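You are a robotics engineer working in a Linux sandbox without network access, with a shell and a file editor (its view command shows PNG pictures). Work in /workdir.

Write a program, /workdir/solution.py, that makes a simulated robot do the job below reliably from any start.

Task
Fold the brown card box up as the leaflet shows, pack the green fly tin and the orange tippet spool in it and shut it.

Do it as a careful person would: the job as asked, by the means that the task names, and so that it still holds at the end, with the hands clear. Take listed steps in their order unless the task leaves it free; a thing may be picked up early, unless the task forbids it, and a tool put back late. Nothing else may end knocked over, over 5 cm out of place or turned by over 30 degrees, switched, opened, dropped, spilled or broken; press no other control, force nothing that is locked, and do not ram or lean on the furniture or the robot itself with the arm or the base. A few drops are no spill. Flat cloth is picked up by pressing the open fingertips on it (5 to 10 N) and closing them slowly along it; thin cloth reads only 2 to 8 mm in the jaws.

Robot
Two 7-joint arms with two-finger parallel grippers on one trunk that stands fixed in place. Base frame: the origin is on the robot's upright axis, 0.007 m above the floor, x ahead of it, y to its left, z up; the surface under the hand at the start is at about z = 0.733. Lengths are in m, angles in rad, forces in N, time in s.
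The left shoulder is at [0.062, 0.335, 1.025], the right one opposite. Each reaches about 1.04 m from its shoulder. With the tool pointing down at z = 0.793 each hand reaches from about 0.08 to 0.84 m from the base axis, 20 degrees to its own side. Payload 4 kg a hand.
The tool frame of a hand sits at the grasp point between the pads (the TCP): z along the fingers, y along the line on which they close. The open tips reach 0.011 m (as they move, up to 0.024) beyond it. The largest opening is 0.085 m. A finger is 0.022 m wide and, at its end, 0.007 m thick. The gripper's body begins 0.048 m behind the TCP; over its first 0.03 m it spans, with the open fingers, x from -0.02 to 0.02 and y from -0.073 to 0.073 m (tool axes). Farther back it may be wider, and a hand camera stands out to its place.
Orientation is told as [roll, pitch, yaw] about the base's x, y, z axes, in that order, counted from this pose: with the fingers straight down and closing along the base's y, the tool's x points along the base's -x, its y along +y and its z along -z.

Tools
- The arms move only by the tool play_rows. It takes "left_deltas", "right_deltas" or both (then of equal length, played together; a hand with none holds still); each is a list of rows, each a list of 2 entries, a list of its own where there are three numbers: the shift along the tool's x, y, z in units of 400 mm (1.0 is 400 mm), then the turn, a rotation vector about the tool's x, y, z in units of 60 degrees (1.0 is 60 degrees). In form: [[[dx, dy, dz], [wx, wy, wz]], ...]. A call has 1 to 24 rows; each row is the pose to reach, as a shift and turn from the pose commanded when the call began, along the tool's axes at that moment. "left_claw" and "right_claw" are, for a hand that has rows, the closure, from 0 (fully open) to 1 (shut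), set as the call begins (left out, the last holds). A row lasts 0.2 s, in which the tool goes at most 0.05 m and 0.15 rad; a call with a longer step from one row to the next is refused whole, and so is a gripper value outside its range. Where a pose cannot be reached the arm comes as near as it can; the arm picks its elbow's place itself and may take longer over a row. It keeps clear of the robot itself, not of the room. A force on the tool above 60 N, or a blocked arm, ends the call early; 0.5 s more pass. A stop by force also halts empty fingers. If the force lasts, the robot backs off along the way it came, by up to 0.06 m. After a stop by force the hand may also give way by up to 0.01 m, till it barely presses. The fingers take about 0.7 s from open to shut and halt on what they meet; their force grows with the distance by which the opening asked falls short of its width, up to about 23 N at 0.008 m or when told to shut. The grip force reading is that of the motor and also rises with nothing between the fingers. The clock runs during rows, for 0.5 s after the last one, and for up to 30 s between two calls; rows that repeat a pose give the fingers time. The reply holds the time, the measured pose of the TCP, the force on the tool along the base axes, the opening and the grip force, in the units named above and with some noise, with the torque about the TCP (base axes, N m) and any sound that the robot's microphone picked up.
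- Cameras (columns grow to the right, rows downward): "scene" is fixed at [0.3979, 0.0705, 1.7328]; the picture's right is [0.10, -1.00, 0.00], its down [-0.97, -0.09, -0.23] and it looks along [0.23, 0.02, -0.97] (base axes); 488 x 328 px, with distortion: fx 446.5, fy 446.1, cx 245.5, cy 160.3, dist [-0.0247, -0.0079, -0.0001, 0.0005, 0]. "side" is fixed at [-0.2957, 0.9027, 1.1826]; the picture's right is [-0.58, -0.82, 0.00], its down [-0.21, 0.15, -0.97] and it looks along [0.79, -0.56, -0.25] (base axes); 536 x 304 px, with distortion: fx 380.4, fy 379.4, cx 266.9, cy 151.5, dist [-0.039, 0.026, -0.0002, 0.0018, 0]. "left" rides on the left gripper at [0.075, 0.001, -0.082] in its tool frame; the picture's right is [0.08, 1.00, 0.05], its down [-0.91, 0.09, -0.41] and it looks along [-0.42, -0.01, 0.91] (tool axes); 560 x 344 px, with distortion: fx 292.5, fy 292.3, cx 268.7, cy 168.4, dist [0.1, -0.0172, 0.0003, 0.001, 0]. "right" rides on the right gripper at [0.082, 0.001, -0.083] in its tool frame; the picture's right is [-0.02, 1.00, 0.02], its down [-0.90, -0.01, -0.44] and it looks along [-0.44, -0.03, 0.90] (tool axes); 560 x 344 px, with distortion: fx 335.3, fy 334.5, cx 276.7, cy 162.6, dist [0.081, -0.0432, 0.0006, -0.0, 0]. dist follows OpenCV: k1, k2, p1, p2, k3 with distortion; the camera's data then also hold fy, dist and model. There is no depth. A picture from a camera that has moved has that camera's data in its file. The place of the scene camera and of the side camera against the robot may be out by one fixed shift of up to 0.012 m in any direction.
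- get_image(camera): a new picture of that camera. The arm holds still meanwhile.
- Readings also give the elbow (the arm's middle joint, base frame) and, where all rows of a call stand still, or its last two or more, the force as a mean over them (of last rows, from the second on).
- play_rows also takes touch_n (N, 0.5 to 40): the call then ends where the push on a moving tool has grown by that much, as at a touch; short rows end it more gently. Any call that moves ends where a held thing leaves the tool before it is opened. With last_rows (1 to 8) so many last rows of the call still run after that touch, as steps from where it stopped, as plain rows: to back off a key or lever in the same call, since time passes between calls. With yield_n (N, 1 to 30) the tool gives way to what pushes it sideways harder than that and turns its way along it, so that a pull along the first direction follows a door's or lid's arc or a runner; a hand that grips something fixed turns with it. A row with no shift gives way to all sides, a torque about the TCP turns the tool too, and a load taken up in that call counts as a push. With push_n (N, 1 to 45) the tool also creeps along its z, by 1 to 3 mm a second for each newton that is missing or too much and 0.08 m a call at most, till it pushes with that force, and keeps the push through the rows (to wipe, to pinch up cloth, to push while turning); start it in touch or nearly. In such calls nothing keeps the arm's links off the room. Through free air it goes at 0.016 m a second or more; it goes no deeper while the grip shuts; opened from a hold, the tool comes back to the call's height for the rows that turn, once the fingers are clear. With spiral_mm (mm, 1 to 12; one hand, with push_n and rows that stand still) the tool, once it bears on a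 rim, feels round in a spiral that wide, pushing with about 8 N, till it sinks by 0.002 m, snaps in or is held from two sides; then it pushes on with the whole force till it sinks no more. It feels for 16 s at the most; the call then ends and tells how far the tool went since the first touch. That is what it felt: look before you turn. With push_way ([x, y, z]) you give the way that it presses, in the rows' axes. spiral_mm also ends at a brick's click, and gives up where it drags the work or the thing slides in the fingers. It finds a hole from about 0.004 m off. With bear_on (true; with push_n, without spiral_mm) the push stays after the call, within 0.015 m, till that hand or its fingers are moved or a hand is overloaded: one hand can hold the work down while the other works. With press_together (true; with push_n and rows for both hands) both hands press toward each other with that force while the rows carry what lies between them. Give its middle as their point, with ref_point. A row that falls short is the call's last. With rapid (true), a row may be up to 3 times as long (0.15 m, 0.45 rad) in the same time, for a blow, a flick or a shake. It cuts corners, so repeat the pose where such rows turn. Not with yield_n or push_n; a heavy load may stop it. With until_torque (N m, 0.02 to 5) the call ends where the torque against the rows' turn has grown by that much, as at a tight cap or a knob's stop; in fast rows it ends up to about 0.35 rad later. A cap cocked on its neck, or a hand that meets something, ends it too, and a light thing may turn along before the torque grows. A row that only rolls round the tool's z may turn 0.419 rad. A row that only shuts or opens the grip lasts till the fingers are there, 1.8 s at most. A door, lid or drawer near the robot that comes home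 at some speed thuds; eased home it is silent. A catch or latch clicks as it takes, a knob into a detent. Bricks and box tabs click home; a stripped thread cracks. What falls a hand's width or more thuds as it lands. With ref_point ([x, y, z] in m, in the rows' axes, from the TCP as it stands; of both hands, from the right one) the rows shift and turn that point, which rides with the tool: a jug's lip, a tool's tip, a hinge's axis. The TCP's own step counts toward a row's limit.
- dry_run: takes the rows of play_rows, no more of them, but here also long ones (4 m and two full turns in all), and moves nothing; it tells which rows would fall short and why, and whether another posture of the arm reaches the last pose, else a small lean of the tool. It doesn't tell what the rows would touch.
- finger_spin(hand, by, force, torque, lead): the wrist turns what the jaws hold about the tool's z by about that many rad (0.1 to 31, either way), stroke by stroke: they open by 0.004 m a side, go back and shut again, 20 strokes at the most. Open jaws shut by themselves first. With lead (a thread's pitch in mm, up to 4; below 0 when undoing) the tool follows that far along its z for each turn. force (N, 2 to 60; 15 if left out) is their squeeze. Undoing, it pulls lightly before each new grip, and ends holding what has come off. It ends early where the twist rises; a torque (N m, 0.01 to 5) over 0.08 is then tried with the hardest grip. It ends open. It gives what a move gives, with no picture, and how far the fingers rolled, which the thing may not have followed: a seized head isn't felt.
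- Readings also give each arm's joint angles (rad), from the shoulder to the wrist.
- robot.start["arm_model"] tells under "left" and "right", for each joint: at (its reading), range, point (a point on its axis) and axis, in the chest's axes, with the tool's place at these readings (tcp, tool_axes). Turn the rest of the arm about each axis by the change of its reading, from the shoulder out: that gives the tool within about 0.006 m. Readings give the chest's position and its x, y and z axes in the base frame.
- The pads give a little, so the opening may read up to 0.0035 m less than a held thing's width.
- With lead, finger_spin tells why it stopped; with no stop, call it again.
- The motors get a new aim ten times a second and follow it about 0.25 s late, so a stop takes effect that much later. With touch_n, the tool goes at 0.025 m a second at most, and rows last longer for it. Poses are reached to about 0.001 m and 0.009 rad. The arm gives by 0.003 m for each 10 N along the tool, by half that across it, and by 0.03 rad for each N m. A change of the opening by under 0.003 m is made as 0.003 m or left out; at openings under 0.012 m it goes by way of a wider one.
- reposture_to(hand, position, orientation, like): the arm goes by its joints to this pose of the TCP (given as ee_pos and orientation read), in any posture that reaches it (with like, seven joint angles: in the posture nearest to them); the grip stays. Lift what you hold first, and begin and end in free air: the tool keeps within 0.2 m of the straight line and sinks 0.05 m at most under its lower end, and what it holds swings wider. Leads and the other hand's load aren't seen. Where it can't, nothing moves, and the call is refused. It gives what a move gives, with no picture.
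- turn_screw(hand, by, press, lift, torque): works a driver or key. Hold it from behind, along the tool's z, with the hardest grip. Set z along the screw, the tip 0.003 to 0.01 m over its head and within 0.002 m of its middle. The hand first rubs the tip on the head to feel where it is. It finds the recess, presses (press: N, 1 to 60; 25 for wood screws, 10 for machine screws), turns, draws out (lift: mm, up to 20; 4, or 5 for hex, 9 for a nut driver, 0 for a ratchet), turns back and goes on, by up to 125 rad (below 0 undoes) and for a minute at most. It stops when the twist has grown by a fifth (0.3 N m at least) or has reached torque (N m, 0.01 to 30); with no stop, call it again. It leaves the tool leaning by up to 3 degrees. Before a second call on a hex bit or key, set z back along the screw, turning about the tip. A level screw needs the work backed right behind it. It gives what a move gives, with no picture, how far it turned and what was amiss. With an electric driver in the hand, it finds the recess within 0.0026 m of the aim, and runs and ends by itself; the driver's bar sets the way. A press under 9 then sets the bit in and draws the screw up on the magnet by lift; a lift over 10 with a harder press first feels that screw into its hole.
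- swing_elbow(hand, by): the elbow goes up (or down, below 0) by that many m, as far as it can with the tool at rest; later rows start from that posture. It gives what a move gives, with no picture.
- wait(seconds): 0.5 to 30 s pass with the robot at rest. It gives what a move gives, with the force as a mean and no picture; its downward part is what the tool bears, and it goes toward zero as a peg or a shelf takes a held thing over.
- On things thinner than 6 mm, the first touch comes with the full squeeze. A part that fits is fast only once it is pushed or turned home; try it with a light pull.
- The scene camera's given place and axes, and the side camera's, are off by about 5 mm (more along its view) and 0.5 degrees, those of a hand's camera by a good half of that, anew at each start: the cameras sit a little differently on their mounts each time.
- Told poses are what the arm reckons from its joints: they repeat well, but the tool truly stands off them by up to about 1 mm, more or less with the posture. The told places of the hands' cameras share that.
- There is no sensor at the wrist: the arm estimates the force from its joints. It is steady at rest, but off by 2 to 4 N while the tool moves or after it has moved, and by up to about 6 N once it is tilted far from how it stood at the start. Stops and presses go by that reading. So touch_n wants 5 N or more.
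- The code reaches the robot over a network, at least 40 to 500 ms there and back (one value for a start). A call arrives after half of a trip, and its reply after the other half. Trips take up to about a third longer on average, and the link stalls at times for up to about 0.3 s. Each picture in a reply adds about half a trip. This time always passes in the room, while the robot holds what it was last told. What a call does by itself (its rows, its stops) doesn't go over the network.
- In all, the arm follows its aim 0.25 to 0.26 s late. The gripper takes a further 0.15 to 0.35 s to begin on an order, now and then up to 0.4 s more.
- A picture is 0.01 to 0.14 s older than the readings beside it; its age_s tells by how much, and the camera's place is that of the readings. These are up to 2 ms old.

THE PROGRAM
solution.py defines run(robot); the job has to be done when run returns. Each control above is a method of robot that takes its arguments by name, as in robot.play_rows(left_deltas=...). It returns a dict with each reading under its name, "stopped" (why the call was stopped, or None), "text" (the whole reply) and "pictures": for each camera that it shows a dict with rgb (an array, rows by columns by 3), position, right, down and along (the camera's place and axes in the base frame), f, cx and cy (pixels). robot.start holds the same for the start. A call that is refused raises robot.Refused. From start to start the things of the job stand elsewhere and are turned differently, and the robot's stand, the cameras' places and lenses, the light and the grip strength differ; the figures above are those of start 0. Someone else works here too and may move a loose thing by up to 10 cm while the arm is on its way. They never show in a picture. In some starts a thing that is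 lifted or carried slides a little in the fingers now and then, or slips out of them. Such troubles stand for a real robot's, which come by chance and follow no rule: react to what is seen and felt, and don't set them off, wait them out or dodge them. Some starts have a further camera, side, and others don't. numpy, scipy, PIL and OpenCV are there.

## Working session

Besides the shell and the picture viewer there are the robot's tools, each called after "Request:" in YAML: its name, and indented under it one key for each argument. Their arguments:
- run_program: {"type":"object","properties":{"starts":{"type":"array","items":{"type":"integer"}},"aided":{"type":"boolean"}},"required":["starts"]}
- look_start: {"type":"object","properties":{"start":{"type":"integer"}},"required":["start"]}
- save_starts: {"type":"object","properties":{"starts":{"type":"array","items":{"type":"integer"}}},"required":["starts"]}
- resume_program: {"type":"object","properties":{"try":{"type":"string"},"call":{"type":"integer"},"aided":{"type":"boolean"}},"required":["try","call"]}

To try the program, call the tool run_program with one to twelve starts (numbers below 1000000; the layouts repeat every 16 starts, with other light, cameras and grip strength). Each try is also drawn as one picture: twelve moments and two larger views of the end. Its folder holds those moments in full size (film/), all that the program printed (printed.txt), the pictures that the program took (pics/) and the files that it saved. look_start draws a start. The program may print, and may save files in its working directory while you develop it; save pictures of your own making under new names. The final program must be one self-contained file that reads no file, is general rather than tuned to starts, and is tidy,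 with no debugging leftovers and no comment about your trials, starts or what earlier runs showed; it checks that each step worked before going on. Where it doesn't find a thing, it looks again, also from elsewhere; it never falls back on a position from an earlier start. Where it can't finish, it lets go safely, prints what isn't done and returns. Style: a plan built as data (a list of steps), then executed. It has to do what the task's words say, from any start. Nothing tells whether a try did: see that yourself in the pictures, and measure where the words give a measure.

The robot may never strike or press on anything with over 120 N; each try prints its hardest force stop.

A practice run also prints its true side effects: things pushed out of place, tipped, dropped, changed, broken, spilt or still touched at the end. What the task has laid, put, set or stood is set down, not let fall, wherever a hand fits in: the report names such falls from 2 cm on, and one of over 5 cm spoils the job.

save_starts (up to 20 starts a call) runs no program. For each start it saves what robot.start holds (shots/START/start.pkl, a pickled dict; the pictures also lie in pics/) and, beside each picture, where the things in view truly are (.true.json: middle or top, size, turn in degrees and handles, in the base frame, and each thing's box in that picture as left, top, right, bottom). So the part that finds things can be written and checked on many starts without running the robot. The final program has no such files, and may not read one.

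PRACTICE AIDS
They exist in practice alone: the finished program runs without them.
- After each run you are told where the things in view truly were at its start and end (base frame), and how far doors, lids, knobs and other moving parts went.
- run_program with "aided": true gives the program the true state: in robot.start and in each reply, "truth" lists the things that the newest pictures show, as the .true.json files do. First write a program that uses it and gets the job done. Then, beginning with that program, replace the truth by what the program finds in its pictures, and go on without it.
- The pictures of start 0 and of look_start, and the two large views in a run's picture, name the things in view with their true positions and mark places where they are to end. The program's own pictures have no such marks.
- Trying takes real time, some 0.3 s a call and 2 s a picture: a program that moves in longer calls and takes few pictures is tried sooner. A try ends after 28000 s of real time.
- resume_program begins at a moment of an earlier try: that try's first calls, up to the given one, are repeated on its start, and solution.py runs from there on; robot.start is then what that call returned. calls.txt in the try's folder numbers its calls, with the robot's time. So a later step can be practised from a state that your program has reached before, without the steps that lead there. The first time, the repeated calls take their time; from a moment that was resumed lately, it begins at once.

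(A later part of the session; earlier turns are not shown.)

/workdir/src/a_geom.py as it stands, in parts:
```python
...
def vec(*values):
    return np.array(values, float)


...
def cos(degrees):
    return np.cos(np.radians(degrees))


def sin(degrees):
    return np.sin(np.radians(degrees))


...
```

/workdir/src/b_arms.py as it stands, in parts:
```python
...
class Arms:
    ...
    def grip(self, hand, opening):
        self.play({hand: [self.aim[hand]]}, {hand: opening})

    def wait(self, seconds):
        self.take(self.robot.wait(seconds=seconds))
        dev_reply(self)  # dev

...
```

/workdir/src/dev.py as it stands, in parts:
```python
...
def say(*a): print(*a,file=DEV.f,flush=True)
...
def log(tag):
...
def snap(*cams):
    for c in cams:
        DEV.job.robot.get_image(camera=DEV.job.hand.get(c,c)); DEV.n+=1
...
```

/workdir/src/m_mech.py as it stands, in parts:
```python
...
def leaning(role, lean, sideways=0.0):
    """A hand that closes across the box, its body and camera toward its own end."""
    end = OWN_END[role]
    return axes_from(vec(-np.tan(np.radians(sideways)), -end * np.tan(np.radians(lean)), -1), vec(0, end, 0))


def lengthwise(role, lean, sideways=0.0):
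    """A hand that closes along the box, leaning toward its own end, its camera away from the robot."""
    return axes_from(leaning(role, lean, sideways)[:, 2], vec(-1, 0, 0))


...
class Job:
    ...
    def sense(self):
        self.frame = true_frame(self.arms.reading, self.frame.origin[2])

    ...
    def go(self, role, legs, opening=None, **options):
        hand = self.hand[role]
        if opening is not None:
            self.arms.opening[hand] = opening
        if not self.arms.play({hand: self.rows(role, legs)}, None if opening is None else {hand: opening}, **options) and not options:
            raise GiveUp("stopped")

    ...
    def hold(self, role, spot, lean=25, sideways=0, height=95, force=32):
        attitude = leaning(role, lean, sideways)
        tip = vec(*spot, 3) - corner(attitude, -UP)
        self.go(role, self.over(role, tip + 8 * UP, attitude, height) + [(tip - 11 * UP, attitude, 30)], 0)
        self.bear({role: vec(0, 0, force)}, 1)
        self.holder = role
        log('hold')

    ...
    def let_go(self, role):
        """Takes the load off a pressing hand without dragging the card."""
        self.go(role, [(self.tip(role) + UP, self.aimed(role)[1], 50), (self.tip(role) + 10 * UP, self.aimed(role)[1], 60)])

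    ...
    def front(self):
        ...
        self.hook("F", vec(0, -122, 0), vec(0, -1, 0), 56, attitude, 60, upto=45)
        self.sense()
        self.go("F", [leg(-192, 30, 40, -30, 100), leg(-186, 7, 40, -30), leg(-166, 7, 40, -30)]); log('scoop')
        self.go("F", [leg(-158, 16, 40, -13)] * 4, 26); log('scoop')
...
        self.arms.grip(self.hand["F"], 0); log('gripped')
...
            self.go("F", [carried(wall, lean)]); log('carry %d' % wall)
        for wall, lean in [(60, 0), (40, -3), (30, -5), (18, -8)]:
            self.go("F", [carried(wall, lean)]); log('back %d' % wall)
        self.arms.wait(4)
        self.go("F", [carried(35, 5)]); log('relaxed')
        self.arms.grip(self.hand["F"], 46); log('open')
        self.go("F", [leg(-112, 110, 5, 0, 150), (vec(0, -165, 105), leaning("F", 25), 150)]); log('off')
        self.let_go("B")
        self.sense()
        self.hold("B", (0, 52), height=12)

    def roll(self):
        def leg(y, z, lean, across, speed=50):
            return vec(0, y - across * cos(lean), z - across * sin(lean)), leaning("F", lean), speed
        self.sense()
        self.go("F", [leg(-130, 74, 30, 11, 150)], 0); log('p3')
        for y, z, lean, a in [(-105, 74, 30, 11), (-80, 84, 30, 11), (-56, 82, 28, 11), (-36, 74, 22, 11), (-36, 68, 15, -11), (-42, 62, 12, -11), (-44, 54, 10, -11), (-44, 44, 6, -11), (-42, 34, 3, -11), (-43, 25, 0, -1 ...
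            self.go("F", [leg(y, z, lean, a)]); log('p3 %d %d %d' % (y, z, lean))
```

```bash
cd /workdir && python3 - <<'E'
s=open('src/m_mech.py').read()
a=s.index('        for wall, lean in [(60, 0), (40, -3)');b=s.index('    def roll(')
s=s[:a]+'''        self.front2()

    def front2(self):
        def leg(y, z, lean, across, speed=60):
            return vec(0, y - across * cos(lean), z - across * sin(lean)), lengthwise("F", lean), speed

        def carried(wall, lean, reach=24):
            return leg(-64.1 - 58.6 * cos(wall) - reach * sin(lean), 1.5 + 58.6 * sin(wall) + reach * cos(lean), lean, 0, 50)
        self.arms.wait(4)
        self.go("F", [carried(58, 10)]); log('relaxed')
        self.arms.grip(self.hand["F"], 46); log('open')
        self.go("F", [leg(-112, 120, 10, 0, 150), (vec(0, -175, 115), leaning("F", 25), 150)]); log('off')
        self.let_go("B")
        self.sense()
        self.hold("B", (0, 52), height=12)

'''+s[b:]
s=s.replace("leg(-130, 74, 30, 11, 150)","leg(-150, 70, 30, 11, 150)")
open('src/m_mech.py','w').write(s)
E
cat > e1.py <<'E'
def run(robot):
    j=Job(robot)
    try:
        j.front2();j.roll();snap('F','scene')
    except GiveUp as e: say('GIVEUP',e)
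E
./B 20 102
```

```text
(no output)
```

Request:
resume_program:
  try: "020_start10"
  call: 102
  aided: true

```text
start 10: the program ran to its end; ended at 257 s after 29 calls; force stops 0; side effects: swap box is still touched; picture: runs/025_start10/film.png
truly, at the start (base frame, m): brown card box middle [0.519, 0.074, 0.735], turned 176.0 degrees; green fly tin middle [0.593, 0.405, 0.741], turned -45.0 degrees; brown card box inside top [0.519, 0.072, 0.736], turned 176.0 degrees; orange tippet spool middle [0.659, -0.314, 0.741], turned -74.0 degrees; brown card box lid flap middle [0.5, -0.185, 0.735], turned to -0.0 degrees (shut 90.0, open 0.0); brown card box lid middle [0.506, -0.104, 0.735], turned to -0.0 degrees (shut 90.0, open 0.0); brown card box left lid wing middle [0.613, -0.114, 0.735], turned to 0.0 degrees (shut 90.0, open 0.0); brown card box back wall middle [0.512, -0.017, 0.735], turned to -0.0 degrees (shut 90.0, open 0.0); brown card box right lid wing middle [0.399, -0.099, 0.735], turned to 0.0 degrees (shut 90.0, open 0.0); brown card box inner wall middle [0.53, 0.227, 0.735], turned to -0.0 degrees (shut 90.0, open 0.0); brown card box left back ear middle [0.631, -0.024, 0.735], turned to 0.0 degrees (shut 90.0, open 0.0); brown card box wall top middle [0.528, 0.197, 0.735], turned to -0.0 degrees (shut 90.0, open 0.0); brown card box front wall middle [0.525, 0.166, 0.735], turned to -0.0 degrees (shut 90.0, open 0.0); brown card box right back ear middle [0.394, -0.007, 0.735], turned to 0.0 degrees (shut 90.0, open 0.0); brown card box right front ear middle [0.407, 0.173, 0.735], turned to -0.0 degrees (shut 90.0, open 0.0); brown card box left front ear middle [0.644, 0.156, 0.735], turned to -0.0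 degrees (shut 90.0, open 0.0)
truly, at the end (base frame, m): brown card box middle [0.525, 0.086, 0.735], turned 176.0 degrees; green fly tin middle [0.593, 0.405, 0.741], turned -45.0 degrees; brown card box inside top [0.525, 0.085, 0.736], turned 176.0 degrees; orange tippet spool middle [0.659, -0.314, 0.741], turned -74.0 degrees; brown card box back wall middle [0.519, -0.005, 0.735], turned to 0.0 degrees (shut 90.0, open 0.0); brown card box right back ear middle [0.458, 0.029, 0.763], turned to 87.8 degrees (shut 90.0, open 0.0); brown card box left back ear middle [0.585, 0.02, 0.764], turned to 88.0 degrees (shut 90.0, open 0.0); brown card box inner wall middle [0.531, 0.163, 0.801], turned to 34.5 degrees (shut 90.0, open 0.0); brown card box wall top middle [0.532, 0.184, 0.781], turned to 55.4 degrees (shut 90.0, open 0.0); brown card box right side middle [0.433, 0.093, 0.762], turned to 88.1 degrees (shut 90.0, open 0.0); brown card box left side middle [0.618, 0.08, 0.762], turned to 86.6 degrees (shut 90.0, open 0.0); brown card box front wall middle [0.531, 0.168, 0.756], turned to 50.3 degrees (shut 90.0, open 0.0); brown card box lid middle [0.513, -0.091, 0.735], turned to -0.0 degrees (shut 90.0, open 0.0); brown card box right front ear middle [0.467, 0.153, 0.763], turned to 87.8 degrees (shut 90.0, open 0.0); brown card box left front ear middle [0.593, 0.144, 0.764], turned to 88.0 degrees (shut 90.0, open 0.0); brown card box right lid wing middle [0.406, -0.087, 0.735], turned to 0.0 degrees (shut 90.0, open 0.0)
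truly, parts that move: brown card box lid flap turns from 90 (shut) to 0 (open) degrees: -0 at the start, -0 to -0 on the way, 0 at the end; brown card box lid turns from 90 (shut) to 0 (open) degrees: -0 at the start, -0 to -0 on the way, -0 at the end; brown card box left lid wing turns from 90 (shut) to 0 (open) degrees: 0 at the start, 0 to 0 on the way, 0 at the end; brown card box back wall turns from 90 (shut) to 0 (open) degrees: -0 at the start, -0 to -0 on the way, 0 at the end; brown card box right lid wing turns from 90 (shut) to 0 (open) degrees: 0 at the start, 0 to 0 on the way, 0 at the end; brown card box inner wall turns from 90 (shut) to 0 (open) degrees: -0 at the start, -0 to 64.7 on the way, 34.5 at the end; brown card box left back ear turns from 90 (shut) to 0 (open) degrees: 0 at the start, -24.1 to 150.3 on the way, 88 at the end; brown card box wall top turns from 90 (shut) to 0 (open) degrees: -0 at the start, -0 to 97.3 on the way, 55.4 at the end
```

```bash
cd /workdir && ./L 260 | grep -v -e bear | sed 's/ B\[[^]]*\]/ B/'
```

```text
#104 223s relaxed: F[-0.6 -97.7 73.0]f[-2 3 -5]w3 Bf[-2 -0 28] box[0 -1 1]176 FW=60 IW=9 LBE=88 LFE=88 LS=85 RBE=88 RFE=88 RS=85 WT=10 
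#105 225s open: F[-0.2 -98.1 75.7]f[-0 -0 -1]w46 Bf[-2 -1 28] box[0 -1 1]176 FW=50 IW=7 
#106 228s off: F[0.1 -176.1 115.4]f[1 -2 0]w46 Bf[-2 -0 28] box[0 -1 1]176 FW=44 WT=9 
#109 233s hold: F[-0.6 -175.7 115.4]f[2 -1 0]w46 Bf[3 3 28] box[-1 -0 1]176  
#110 234s p3: F[0.1 -160.4 64.8]f[1 -2 0] Bf[3 3 27] box[-0 -0 1]176  
#111 236s p3 -105 74 30: F[-0.2 -114.8 68.5]f[2 -1 1] Bf[3 3 27] box[-0 -0 1]176 FW=56 
#112 237s p3 -80 84 30: F[-0.1 -90.1 78.3]f[2 -3 -1] Bf[3 3 27] box[-0 -0 1]176 FW=74 
#113 238s p3 -56 82 28: F[-0.7 -66.7 77.1]f[1 -2 2] Bf[3 3 27] box[-0 -0 1]176 FW=90 LFE=90 RFE=90 WT=12 
#114 240s p3 -36 74 22: F[-1.1 -48.9 71.6]f[1 -6 3] Bf[2 2 27] box[-0 -0 1]176 FW=92 IW=17 LFE=108 RFE=110 WT=38 
#115 241s p3 -36 68 15: F[-0.4 -26.5 72.2]f[-0 -6 2] Bf[2 3 27] box[-0 -0 1]176 LFE=105 RFE=107 WT=53 
#116 242s p3 -42 62 12: F[-0.3 -29.1 67.0]f[2 1 7] Bf[2 3 27] box[-0 -0 1]176 FW=88 LFE=93 RFE=93 WT=64 
#117 242s p3 -44 54 10: F[-0.3 -31.1 60.2]f[4 0 8] Bf[2 3 26] box[-0 -0 1]176 FW=84 IW=20 LFE=90 LS=87 RFE=89 RS=87 WT=79 
#118 243s p3 -44 44 6: F[-0.5 -30.3 51.3]f[3 1 10] Bf[2 2 26] box[-0 -0 1]176 FW=86 IW=26 LS=90 RS=90 WT=90 
#119 244s p3 -42 34 3: F[-1.0 -28.4 38.8]f[1 0 7] Bf[2 3 27] box[-0 -0 1]176 FW=88 IW=39 WT=97 
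#120 245s p3 -43 25 0: F[-0.5 -29.6 27.8]f[1 1 3] Bf[2 3 26] box[-0 -0 1]176 IW=53 
#121 246s p3 -49 20 -3: F[-0.5 -33.6 22.2]f[1 2 5] Bf[2 2 27] box[-0 -0 1]176 IW=63 
#122 247s p3 -56 20 -3: F[-0.4 -35.1 23.0]f[0 12 3] Bf[1 1 27] box[-1 -1 1]176  
#123 248s p3 -62 20 -3: F[-0.5 -37.3 23.7]f[1 13 4] Bf[1 -2 25] box[-1 -3 1]176 IW=64 
#124 248s p3 -68 20 -3: F[-0.6 -41.3 24.7]f[-1 19 5] Bf[-1 -6 23] box[-1 -6 1]176 WT=96 
#125 249s p3 -74 20 -3: F[-0.5 -45.0 26.0]f[-0 19 7] Bf[-1 -8 22] box[-1 -10 1]176 IW=65 
#126 250s p3 -50 20 -3: F[-0.0 -38.8 19.8]f[0 1 2] Bf[-0 -7 22] box[-1 -10 1]176 IW=59 
   !! hands 7 mm apart at [-14 36 125] in call 127
#127 251s p3 -40 25 -3: F[-0.5 -29.5 24.7]f[1 -0 1] Bf[-0 -7 23] box[-1 -9 1]176 IW=51 WT=90 
#128 254s p3 -40 100 0: F[-0.0 -29.0 100.3]f[1 -1 -0] Bf[-0 -6 23] box[-1 -9 1]176 FW=50 IW=34 LFE=88 LS=87 RFE=88 RS=88 WT=55 
#129 257s p3 -130 100 20: F[0.1 -119.0 103.7]f[2 -1 0] Bf[0 -5 24] box[-1 -9 1]176  
```

```bash
cd /workdir && ls && cat B L && wc -l src/*
```

```text
B
L
__pycache__
cam.py
e1.py
ex.py
fitk.py
lib0.py
mont.py
pics
runs
shots
solution.py
src
start0
t.py
tr.py
tr2.py
v
#!/bin/bash
cd /workdir
python3 - "$@" > src/_state.py <<'P'
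import sys,pickle,base64,glob,json
if len(sys.argv)>2:
    d=glob.glob(f'runs/{int(sys.argv[1]):03d}_*')[0]
    S=[json.loads(l) for l in open(d+'/state.jsonl')]
    s=[x for x in S if x['n']==int(sys.argv[2])][-1]
    s['start']=S[0]['start']
    print('\nRESUME =',repr(s))
else: print('\nRESUME = None')
P
cat src/a_geom.py src/b_arms.py src/c_frame.py src/_state.py src/dev.py src/m_mech.py e1.py > solution.py; python3 -m py_compile solution.py
#!/bin/bash
cat $(ls -d /workdir/runs/* | tail -1)/log.txt | cut -c1-${1:-250}
    2 src/_state.py
   85 src/a_geom.py
   95 src/b_arms.py
   16 src/c_frame.py
   87 src/dev.py
  239 src/m_mech.py
  524 total
```

```bash
cd /workdir && cat src/a_geom.py src/b_arms.py src/c_frame.py
```

```text
import numpy as np
import cv2
from scipy.spatial.transform import Rotation

UP = np.array([0.0, 0.0, 1.0])
FINGERS_DOWN = np.diag([-1.0, 1.0, -1.0])


def vec(*values):
    return np.array(values, float)


def unit(v):
    return np.asarray(v, float) / np.linalg.norm(v)


def cos(degrees):
    return np.cos(np.radians(degrees))


def sin(degrees):
    return np.sin(np.radians(degrees))


def rotation(vector):
    return cv2.Rodrigues(np.asarray(vector, float))[0]


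def rotation_vector(matrix):
    return Rotation.from_matrix(matrix).as_rotvec()


def axes_from(z, x):
    """Right-handed axes with the given z and with x as near as can be to the given one."""
    z = unit(z)
    x = unit(x - z * (x @ z))
    return np.column_stack([x, np.cross(z, x), z])


class ArmModel:
    """Forward and inverse kinematics of one arm in the base frame."""

    def __init__(self, start, hand):
        model = start["arm_model"][hand]
        chest, axes = np.array(start["chest position"]), np.array(start["chest axes"])
        self.at = np.array(model["at"])
        self.low, self.high = np.array(model["range"]).T
        self.points = chest + np.array(model["point"]) @ axes
        self.axes = np.array([unit(a) for a in model["axis"]]) @ axes
        self.tcp = chest + np.array(model["tcp"]) @ axes
        self.tool = (np.array(model["tool_axes"]) @ axes).T

    def forward(self, joints):
        """Tool position and axes, and the joints' points and axes."""
        turn, shift, points, axes = np.eye(3), np.zeros(3), [], []
        for point, axis, angle in zip(self.points, self.axes, joints - self.at):
            points.append(turn @ point + shift)
            axes.append(turn @ axis)
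            turn = turn @ rotation(axis * angle)
            shift = points[-1] - turn @ point
        return turn @ self.tcp + shift, turn @ self.tool, np.array(points), np.array(axes)

    def inverse(self, pose, seed, upright=0.0):
        """Joints near the seed for a pose, and the miss; `upright` draws the elbow over the arm."""
        joints = np.array(seed, float)
        for _ in range(60):
            position, tool, points, axes = self.forward(joints)
            error = np.r_[pose[0] - position, 0.3 * rotation_vector(pose[1] @ tool.T)]
            jacobian = np.vstack([np.cross(axes, position - points).T, 0.3 * axes.T])
            inverse = jacobian.T @ np.linalg.inv(jacobian @ jacobian.T + 1e-4 * np.eye(6))
            wish = -upright * joints * [0, 0, 1, 0, 0, 0, 0]
            step = inverse @ (error - jacobian @ wish) + wish
            joints = np.clip(joints + step / max(1.0, np.abs(step).max() / 0.4), self.low, self.high)
            if np.abs(step).max() < 1e-3:
                break
        return joints, np.linalg.norm(error)

    def margin(self, joints):
        return min((joints - self.low).min(), (self.high - joints).min())

    def posture(self, pose):
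        """The elbow-up joints for a pose."""
        seeds = [vec(0, 0.7, 0, 1.4, 0, 1.0, roll) for roll in (0.0, -2.0, 2.0)]
        found = [self.inverse(pose, seed, upright=1.0) for seed in seeds]
        return min(found, key=lambda f: 100 * f[1] - self.margin(f[0]))[0]


class GiveUp(Exception):
    """The job cannot go on."""


def tip_reach(opening):
    """How far the fingertips reach beyond the TCP at this opening (mm)."""
    return np.sqrt(57.5 ** 2 - (opening / 2 - 5.7) ** 2) - 33.0


def between(a, b, step, turn=0.14):
    """Evenly spaced poses from a (left out) to b."""
    swing = rotation_vector(a[1].T @ b[1])
    count = int(np.ceil(max(1, np.linalg.norm(b[0] - a[0]) / step, np.linalg.norm(swing) / turn)))
    return [(a[0] + (b[0] - a[0]) * k / count, a[1] @ rotation(swing * k / count))
            for k in range(1, count + 1)]


class Arms:
    """Moves the hands through absolute poses of the base frame and keeps the latest readings."""

    def __init__(self, robot):
        self.robot = robot
        self.reading = robot.start
        self.model = {hand: ArmModel(robot.start, hand) for hand in ("left", "right")}
        self.aim = {hand: self.pose(hand) for hand in self.model}
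        self.opening = {hand: self.width(hand) for hand in self.model}
        self.sounds = []

    def pose(self, hand):
        turn = Rotation.from_euler("xyz", self.reading[hand + "_orientation"]).as_matrix()
        return np.array(self.reading[hand + "_ee_pos"]), turn @ FINGERS_DOWN

    def joints(self, hand):
        return np.array(self.reading[hand + "_joint angles"])

    def width(self, hand):
        return 1000 * self.reading[hand + "_gripper_width"]

    def force(self, hand):
        return np.array(self.reading.get(hand + "_mean force", self.reading[hand + "_contact_force"]))

    def take(self, reply):
        self.reading = reply
        self.sounds += [line for line in reply["text"].split("\n") if "click" in line]
        DEV.n += 1  # dev

    def play(self, rows, openings=None, **options):
        """Plays the rows of one or both hands; tells whether they all ran as asked."""
        count = max(map(len, rows.values()))
        rows = {hand: poses + poses[-1:] * (count - len(poses)) for hand, poses in rows.items()}
        dev_clear(self, rows)  # dev
        for first in range(0, count, 24):
            call = dict(options)
            for hand, poses in rows.items():
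                origin, axes = self.aim[hand]
                call[hand + "_deltas"] = [
                    [(axes.T @ (position - origin) / 0.4).tolist(),
                     (rotation_vector(axes.T @ tool) / (np.pi / 3)).tolist()]
                    for position, tool in poses[first:first + 24]]
                if first == 0 and hand in (openings or {}):
                    call[hand + "_claw"] = float(np.clip(1 - openings[hand] / 85, 0, 1))
                    self.opening[hand] = openings[hand]
            self.take(self.robot.play_rows(**call))
            short = [hand for hand in rows if hand + " hand out of reach" in self.reading["text"]]
            for hand, poses in rows.items():
                lost = self.reading["stopped"] or short
                self.aim[hand] = self.pose(hand) if lost else poses[first:first + 24][-1]
            dev_reply(self)  # dev
            if self.reading["stopped"] or short:
                return False
        return True

    def rows(self, hand, poses, speed):
        """Rows through the poses at this speed (mm/s)."""
        rows = [self.aim[hand]]
        for pose in poses:
            rows += between(rows[-1], pose, min(0.048, speed * 0.0002))
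        return rows[1:]

    def grip(self, hand, opening):
        self.play({hand: [self.aim[hand]]}, {hand: opening})

    def wait(self, seconds):
        self.take(self.robot.wait(seconds=seconds))
        dev_reply(self)  # dev

    def reposture(self, hand, pose):
        """Goes to the pose by the joints, into the elbow-up posture."""
        orientation = Rotation.from_matrix(pose[1] @ FINGERS_DOWN).as_euler("xyz")
        self.take(self.robot.reposture_to(hand=hand, position=pose[0].tolist(), orientation=orientation.tolist(),
                                          like=self.model[hand].posture(pose).tolist()))
        self.aim[hand] = self.pose(hand) if self.reading["stopped"] else pose
        dev_reply(self)  # dev


class Frame:
    """The box's frame in mm: origin under the floor's middle, y to the lid, x to the robot's side."""

    def __init__(self, origin, heading):
        self.origin, self.heading = np.array(origin, float), heading
        y = vec(np.cos(heading), np.sin(heading), 0)
        x = np.cross(y, UP)
        self.axes = np.column_stack([x if x[0] < 0 else -x, y, UP])

    def place(self, points):
        return self.origin + np.asarray(points, float) @ self.axes.T / 1000

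    def local(self, points):
        return (points - self.origin) @ self.axes * 1000
```

```bash
cd /workdir && cat src/dev.py src/m_mech.py src/e1.py
```

```text
import pickle, time
SHORT={'right side':'RS','left side':'LS','right front ear':'RFE','left front ear':'LFE','right back ear':'RBE','left back ear':'LBE','front wall':'FW','wall top':'WT','inner wall':'IW','back wall':'BW','lid':'LID','lid flap':'FL','right lid wing':'RW','left lid wing':'LW'}
class DEV: T={}; f=open('log.txt','w'); job=None; n=0; prev={}; every=False; t0=time.time()
def things(r):
    T=r.get('truth') or []
    DEV.T.update({t['name']:t for t in (T.get('things',[]) if isinstance(T,dict) else T)})
    return DEV.T
def true_angles(r): return {SHORT[k[15:]]:t['now'] for k,t in things(r).items() if 'now' in t and k[15:] in SHORT}
def say(*a): print(*a,file=DEV.f,flush=True)
def fmt(v,n=0): return '['+' '.join(f'{x:.{n}f}' for x in v)+']'
def log(tag):
    j=DEV.job;r=j.arms.reading;A=true_angles(r);T=things(r)
    ch=' '.join(f'{k}={v:.0f}' for k,v in sorted(A.items()) if abs(v-DEV.prev.get(k,0))>0.7)
    for k,v in A.items():
        if abs(v-DEV.prev.get(k,0))>0.7: DEV.prev[k]=v
    s=''
    if getattr(j,'frame',None) is not None:
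        for role in 'FB':
            h=j.hand[role]; s+=f' {role}{fmt(j.tip(role),1)}f{fmt(j.frame.axes.T@j.arms.force(h))}'+(f'w{j.arms.width(h):.0f}' if j.arms.width(h)>1 else '')
        b=T.get('brown card box')
        if b: s+=f" box{fmt(j.frame.local(np.array(b['centre'])))}{b['yaw']:.0f}"+(f" tilt{b['tilt']}" if b['tilt'] else '')
    say(f"#{DEV.n} {r.get('clock',0):.0f}s {tag}:{s} {ch}",(r['stopped'] or '')[:70],*[l[:150] for l in odd_lines(r) if not l.startswith('stopped')])
def odd_lines(r): return [l for l in r['text'].split('\n') if l and not l.startswith(('left_','right_','chest','clock')) and 'joints allow' not in l and 'so far' not in l]
import json
DEV.sf=open('state.jsonl','w')
def dev_reply(arms):
    r=arms.reading
    s={'n':DEV.n,'aim':{h:[p[0].tolist(),p[1].tolist()] for h,p in arms.aim.items()},'opening':{h:float(v) for h,v in arms.opening.items()},'r':{k:v for k,v in r.items() if k.startswith(('left_','right_'))}}
    if DEV.job is not None and getattr(DEV.job,'frame',None) is not None: s['frame']=[DEV.job.frame.origin.tolist(),float(DEV.job.frame.heading)]
    if not getattr(DEV,'began',0): s['start']={k:arms.robot.start[k] for k in ('arm_model','chest position','chest axes')}; DEV.began=1
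    print(json.dumps(s),file=DEV.sf,flush=True)
    if DEV.job and (DEV.every or odd_lines(r)): log('.')
def dev_begin(robot):
    if RESUME:
        robot.start.update(RESUME['start']); DEV.n=RESUME['n']
def dev_resume(job):
    DEV.job=job
    if RESUME:
        job.arms.aim={h:(np.array(p[0]),np.array(p[1])) for h,p in RESUME['aim'].items()}; job.arms.opening=RESUME['opening']
        job.frame=Frame(*RESUME['frame'])
def snap(*cams):
    for c in cams:
        DEV.job.robot.get_image(camera=DEV.job.hand.get(c,c)); DEV.n+=1
PIV={'BW':(0,64),'FW':(0,-64),'RS':(91.5,0),'LS':(-91.5,0)}
def true_frame(r,z=None):
    T=things(r);b=T['brown card box'];A=true_angles(r)
    P=[((0,0),b['centre'])]
    for k,t in T.items():
        s=SHORT.get(k[15:])
        if s in PIV: P.append((PIV[s],t['pivot']))
        if s=='FL' and abs(A.get('BW',9))<3 and abs(A.get('LID',9))<3: P.append(((0,237),t['pivot']))
        if s=='LID' and 'BW' in A: P.append(((0,64+55.2*cos(A['BW'])),t['pivot']))
    a=np.array([p[0] for p in P]).view()/1e3;c=np.array([p[1][:2] for p in P])
    a=a[:,0]+1j*a[:,1];c=c[:,0]+1j*c[:,1]
    yaw=np.angle(((c-c.mean())*(a-a.mean()).conj()).sum()+0.003*np.exp(1j*np.radians(b['yaw'])))
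    o=(c-a*np.exp(1j*yaw)).mean()
    return Frame(vec(o.real,o.imag,b['centre'][2]-0.0015 if z is None else z),yaw+np.pi/2)

from scipy.spatial import cKDTree
import functools
@functools.lru_cache(200)
def hand_cloud(w):
    t=tip_reach(w);P=[]
    def ring(x0,x1,y,z):
        for x in np.linspace(x0,x1,int((x1-x0)/9)+2): P.extend([(x,y,z),(x,-y,z)])
        for v in np.linspace(-y,y,int(2*y/9)+2): P.extend([(x0,v,z),(x1,v,z)])
    for z in np.arange(t,-100,-7):
        y=np.interp(-z,[-t,5-t,35-t,44-t,60,75,100],[w/2+7.5,w/2+13.5,w/2+17,w/2+26,61+w*.14,61+w*.14,40]);x=11 if z>t-40 else 19.5
        ring(-x,x,y,z)
    for z in np.arange(-90,-360,-9):
        r=37.5 if z>-145 else 46
        for a in range(0,360,12): P.append((r*cos(a),r*sin(a),z))
    for z in np.arange(-82,-121,-9): ring(-53,-32,15,z); ring(40,100,15,max(z,-113))
    for z in (-145,-160): ring(0,70,45,z)
    return np.array(P)/1000
def dev_clear(arms,rows):
    best=(1e9,0)
    for k in range(len(next(iter(rows.values())))):
        C=[]
        for h in arms.aim:
            p,R=rows[h][k] if h in rows else arms.pose(h)
            C.append(hand_cloud(int(arms.opening[h]))@R.T+p)
        d=cKDTree(C[0]).query(C[1],distance_upper_bound=0.03)[0];i=d.argmin()
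        if d[i]<best[0]: best=(d[i],C[1][i])
    if best[0]<0.009: say(f'   !! hands {best[0]*1e3:.0f} mm apart at {fmt(DEV.job.frame.local(best[1]))} in call {DEV.n+1}')


OWN_END = {"F": -1, "B": 1}


def leaning(role, lean, sideways=0.0):
    """A hand that closes across the box, its body and camera toward its own end."""
    end = OWN_END[role]
    return axes_from(vec(-np.tan(np.radians(sideways)), -end * np.tan(np.radians(lean)), -1), vec(0, end, 0))


def lengthwise(role, lean, sideways=0.0):
    """A hand that closes along the box, leaning toward its own end, its camera away from the robot."""
    return axes_from(leaning(role, lean, sideways)[:, 2], vec(-1, 0, 0))


def corner(attitude, way, opening=0.0):
    """From the middle of the fingertips to their outermost corner or edge along `way`."""
    x, y = attitude[:, 0], attitude[:, 1]
    return 11 * x * np.sign(round(x @ way, 3)) + (opening / 2 + 7.5) * y * np.sign(round(y @ way, 3))


class Job:
    def __init__(self, robot):
        self.robot = robot
        dev_begin(robot)
        self.arms = Arms(robot)
        if not RESUME: self.frame = true_frame(robot.start)
        dev_resume(self)
        self.hand = {"F": "left", "B": "right"} if self.frame.axes[1, 1] < 0 else {"F": "right", "B": "left"}

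    def sense(self):
        self.frame = true_frame(self.arms.reading, self.frame.origin[2])

    def pose(self, role, tip, attitude, opening=None):
        opening = self.arms.opening[self.hand[role]] if opening is None else opening
        tool = axes_from(self.frame.axes @ attitude[:, 2], self.frame.axes @ attitude[:, 0])
        return self.frame.place(tip) - tool[:, 2] * tip_reach(opening) / 1000, tool

    def stance(self, role, pose):
        reach = tip_reach(self.arms.opening[self.hand[role]]) / 1000
        tool = self.frame.axes.T @ pose[1]
        return self.frame.local(pose[0] + pose[1][:, 2] * reach), axes_from(tool[:, 2], tool[:, 0])

    def tip(self, role):
        return self.stance(role, self.arms.pose(self.hand[role]))[0]

    def aimed(self, role):
        return self.stance(role, self.arms.aim[self.hand[role]])

    def rows(self, role, legs):
        """Rows along legs of (fingertip place, attitude, speed)."""
        rows = [self.arms.aim[self.hand[role]]]
        for tip, attitude, speed in legs:
            rows += between(rows[-1], self.pose(role, tip, attitude), min(0.048, speed * 0.0002))
        return rows[1:]

    def go(self, role, legs, opening=None, **options):
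        hand = self.hand[role]
        if opening is not None:
            self.arms.opening[hand] = opening
        if not self.arms.play({hand: self.rows(role, legs)}, None if opening is None else {hand: opening}, **options) and not options:
            raise GiveUp("stopped")

    def over(self, role, tip, attitude, height=95):
        """Legs up, across and down to a place."""
        here, now = self.aimed(role)
        up = [(vec(*here[:2], height), now, 200)] if here[2] < height - 5 else []
        return up + [(vec(*tip[:2], max(height, tip[2])), attitude, 240), (tip, attitude, 160)]

    def force(self, role):
        return self.frame.axes.T @ self.arms.force(self.hand[role])

    def bear(self, wanted, tries=3):
        """Shifts the hands' aims until they feel these forces (nan: any)."""
        for _ in range(tries):
            excess = {role: np.nan_to_num(self.force(role) - force) for role, force in wanted.items()}
            if max(np.abs(e).max() for e in excess.values()) < 2.0:
                return
            rows = {}
            for role, e in excess.items():
                tip, attitude = self.aimed(role)
                rows[self.hand[role]] = self.rows(role, [(tip + np.clip(e * [0.65, 0.75, 0.5], -9, 9), attitude, 25)] * 2)
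            self.arms.play(rows); log('bear')

    def hold(self, role, spot, lean=25, sideways=0, height=95, force=32):
        attitude = leaning(role, lean, sideways)
        tip = vec(*spot, 3) - corner(attitude, -UP)
        self.go(role, self.over(role, tip + 8 * UP, attitude, height) + [(tip - 11 * UP, attitude, 30)], 0)
        self.bear({role: vec(0, 0, force)}, 1)
        self.holder = role
        log('hold')

    def hook(self, role, hinge, out, length, attitude, opening, upto=40, push=13, then=()):
        """Lifts a flat panel by pressing a fingertip on its edge and carrying it round the crease."""
        edge = self.edge(attitude, out, opening)
        start = hinge + out * (length + 6) - edge
        self.go(role, self.over(role, start + 8 * UP, attitude, 0) + [(start - 2.5 * UP, attitude, 20)], opening)
        floor = self.tip(role)[2] - start[2] - 0.5
        log('floor %.1f' % floor)
        self.go(role, [(start - 10 * out + floor * UP, attitude, 25)])
        free = np.where(out == 0, np.nan, 1)
        self.bear({role: out * push * free, self.holder: 32 * UP - out * (push - 3)})
        self.sense()
        base = self.aimed(role)[0]
        legs = [(base + length * (out * (cos(a) - 1) + UP * sin(a)), attitude, 40) for a in range(5, upto + 1, 5)]
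        self.go(role, legs[:4]); log('hook20')
        self.go(role, legs[4:]); log('hooked')
        for leg in then:
            self.go(role, [leg]); log('then')
        if then:
            return self.bear({self.holder: 32 * UP}, 1)
        here = legs[-1][0]
        tip, att = self.aimed(self.holder)
        self.arms.play({self.hand[role]: self.rows(role, [(here + out * 9, attitude, 30), (vec(*(start + 4 * out)[:2], here[2]), attitude, 80)]),
                        self.hand[self.holder]: self.rows(self.holder, [(tip - out * 6, att, 20)])})
        log('unhooked')

    def edge(self, attitude, out, opening):
        """From the middle of the fingertips to the low corner that pushes against `out`."""
        if not opening:
            return corner(attitude, -UP - 0.05 * out)
        x, y = attitude[:, 0], attitude[:, 1]
        return 11 * x * np.sign(round(-x[2], 3)) + opening / 2 * y * np.sign(y @ out)

    def bend(self, role, hinge, out, length, attitude, opening, angle, dwell=6):
        """Gets under a raised panel, pushes it past upright and holds it while the crease sets."""
        edge = self.edge(attitude, out, opening)
        legs = [(hinge + out * (length + 8) - edge + 2 * UP, attitude, 120)]
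        for a in range(20, 80, 10):
            legs.append((hinge + out * (length * cos(a) - 1) + UP * (length * sin(a) - 14) - edge, attitude, 70))
        self.go(role, legs); log('70')
        edge = self.edge(attitude, out, 30)
        radius = length - 14
        legs = [(hinge + out * (radius * cos(a) + 1.5 * sin(a)) + UP * (1.5 + radius * sin(a) - 1.5 * cos(a)) - edge, attitude, 70)
                for a in np.linspace(75, angle, 8)]
        self.go(role, legs[:1] * 3 + legs, 30); log('bent')
        push = -out * sin(angle) + UP * cos(angle)
        for _ in range(3):
            lag = (legs[-1][0] - self.tip(role)) @ push
            self.go(role, [(self.aimed(role)[0] + push * np.clip(1.6 * lag, -10, 10), attitude, 40)] * 4); log('bent2 lag %.1f' % lag)
        self.arms.wait(dwell); log('dwelt')
        self.go(role, [(tip, att, 150) for tip, att, _ in legs[::-2]] + [(hinge + out * 14 + UP * (length + 12) - edge, attitude, 150)])
        log('released')

    def side(self, side):
        out, hinge = vec(side, 0, 0), vec(side * 91.5, 12, 0)
        attitude = leaning("B", 15, side * 4.5)
        self.go("B", self.over("B", vec(side * 110, 150, 95), attitude), 60)
        if self.tip("F")[2] < 15:
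            self.let_go("F")
        self.sense()
        self.hold("F", (-side * 45, 0), height=30 if self.tip("F")[2] < 30 else 95)
        self.go("B", [(vec(side * 110, 0, 95), attitude, 240)])
        self.hook("B", hinge, out, 55.3, attitude, 60)
        self.sense()
        self.bend("B", hinge, out, 55.3, attitude, 60, 145, 5)
        self.go("B", self.over("B", vec(side * 110, 150, 95), attitude))

    def let_go(self, role):
        """Takes the load off a pressing hand without dragging the card."""
        self.go(role, [(self.tip(role) + UP, self.aimed(role)[1], 50), (self.tip(role) + 10 * UP, self.aimed(role)[1], 60)])

    def ear(self, role, side, gap=23, dwell=6):
        self.sense()
        end = OWN_END[role]
        attitude = leaning(role, 12)

        def leg(inward, outward, opening, height=26, speed=70):
            """Places the inner finger's pad so far in from the side and out from the ear's crease."""
            return vec(side * (91.5 - inward + opening / 2), end * (60.6 + outward + 11), height), attitude, speed

        sweep = [leg(u, v, 52) for u, v in [(-42, 44), (-14, 42), (5, 37), (19, 22), (24, 2), (28, -12), (34, -22), (36, -35)]]
        self.go(role, self.over(role, sweep[0][0], attitude, 85) + sweep[1:3], 52); log('e30')
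        self.go(role, sweep[3:5]); log('e90')
        self.go(role, sweep[5:]); log('e137')
        self.go(role, [leg(gap - 2.5, -35, gap)], gap); log('pinched')
        self.arms.wait(dwell)
        self.go(role, [leg(gap - 2.5, -35, gap)] * 2 + [leg(34, -33, 38), leg(32, -10, 38), leg(26, 10, 38), leg(22, 14, 38, 85, 150)], 38)
        log('ear released')

    def ears(self, role, gap):
        other = "F" if role == "B" else "B"
        end = OWN_END[role]
        if self.tip(role)[2] < 15:
            self.let_go(role)
        self.go(role, self.over(role, vec(self.tip(role)[0], end * 130, 85), leaning(role, 12), 85))
        if self.tip(other)[2] < 15:
            self.let_go(other)
        self.sense()
        self.hold(other, (0, -end * 25), height=12 if self.tip(other)[2] < 30 else 85)
        for side in (-1, 1):
            self.ear(role, side, gap)
            self.go(role, [(vec(side * 90, end * 115, 85), leaning(role, 12), 200)])

    def front(self):
        def leg(y, z, lean, across, speed=60):
            """Places the point of the fingertips that lies `across` from their middle toward the box."""
            return vec(0, y - across * cos(lean), z - across * sin(lean)), lengthwise("F", lean), speed

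        def carried(wall, lean, reach=24):
            return leg(-64.1 - 58.6 * cos(wall) - reach * sin(lean), 1.5 + 58.6 * sin(wall) + reach * cos(lean), lean, 0, 50)

        self.let_go("B")
        self.sense()
        self.hold("B", (0, -5), height=12)
        attitude = lengthwise("F", 4)
        self.go("F", [(vec(0, -150, 85), attitude, 200)], 60)
        self.hook("F", vec(0, -122, 0), vec(0, -1, 0), 56, attitude, 60, upto=45)
        self.sense()
        self.go("F", [leg(-192, 30, 40, -30, 100), leg(-186, 7, 40, -30), leg(-166, 7, 40, -30)]); log('scoop')
        self.go("F", [leg(-158, 16, 40, -13)] * 4, 26); log('scoop')
        self.go("F", [carried(4, 42)]); log('deep')
        self.arms.grip(self.hand["F"], 0); log('gripped')
        for wall, lean in [(20, 32), (40, 22), (60, 12), (85, 4)]:
            self.go("F", [carried(wall, lean)]); log('carry %d' % wall)
        self.front2()

    def front2(self):
        def leg(y, z, lean, across, speed=60):
            return vec(0, y - across * cos(lean), z - across * sin(lean)), lengthwise("F", lean), speed

        def carried(wall, lean, reach=24):
            return leg(-64.1 - 58.6 * cos(wall) - reach * sin(lean), 1.5 + 58.6 * sin(wall) + reach * cos(lean), lean, 0, 50)
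        self.arms.wait(4)
        self.go("F", [carried(58, 10)]); log('relaxed')
        self.arms.grip(self.hand["F"], 46); log('open')
        self.go("F", [leg(-112, 120, 10, 0, 150), (vec(0, -175, 115), leaning("F", 25), 150)]); log('off')
        self.let_go("B")
        self.sense()
        self.hold("B", (0, 52), height=12)

    def roll(self):
        def leg(y, z, lean, across, speed=50):
            return vec(0, y - across * cos(lean), z - across * sin(lean)), leaning("F", lean), speed
        self.sense()
        self.go("F", [leg(-150, 70, 30, 11, 150)], 0); log('p3')
        for y, z, lean, a in [(-105, 74, 30, 11), (-80, 84, 30, 11), (-56, 82, 28, 11), (-36, 74, 22, 11), (-36, 68, 15, -11), (-42, 62, 12, -11), (-44, 54, 10, -11), (-44, 44, 6, -11), (-42, 34, 3, -11), (-43, 25, 0, -11), (-49, 20, -3, -11), (-56, 20, -3, -11), (-62, 20, -3, -11), (-68, 20, -3, -11), (-74, 20, -3, -11), (-50, 20, -3, -11), (-40, 25, -3, -11), (-40, 100, 0, -11), (-130, 100, 20, -11)]:
            self.go("F", [leg(y, z, lean, a)]); log('p3 %d %d %d' % (y, z, lean))cat: src/e1.py: No such file or directory
```

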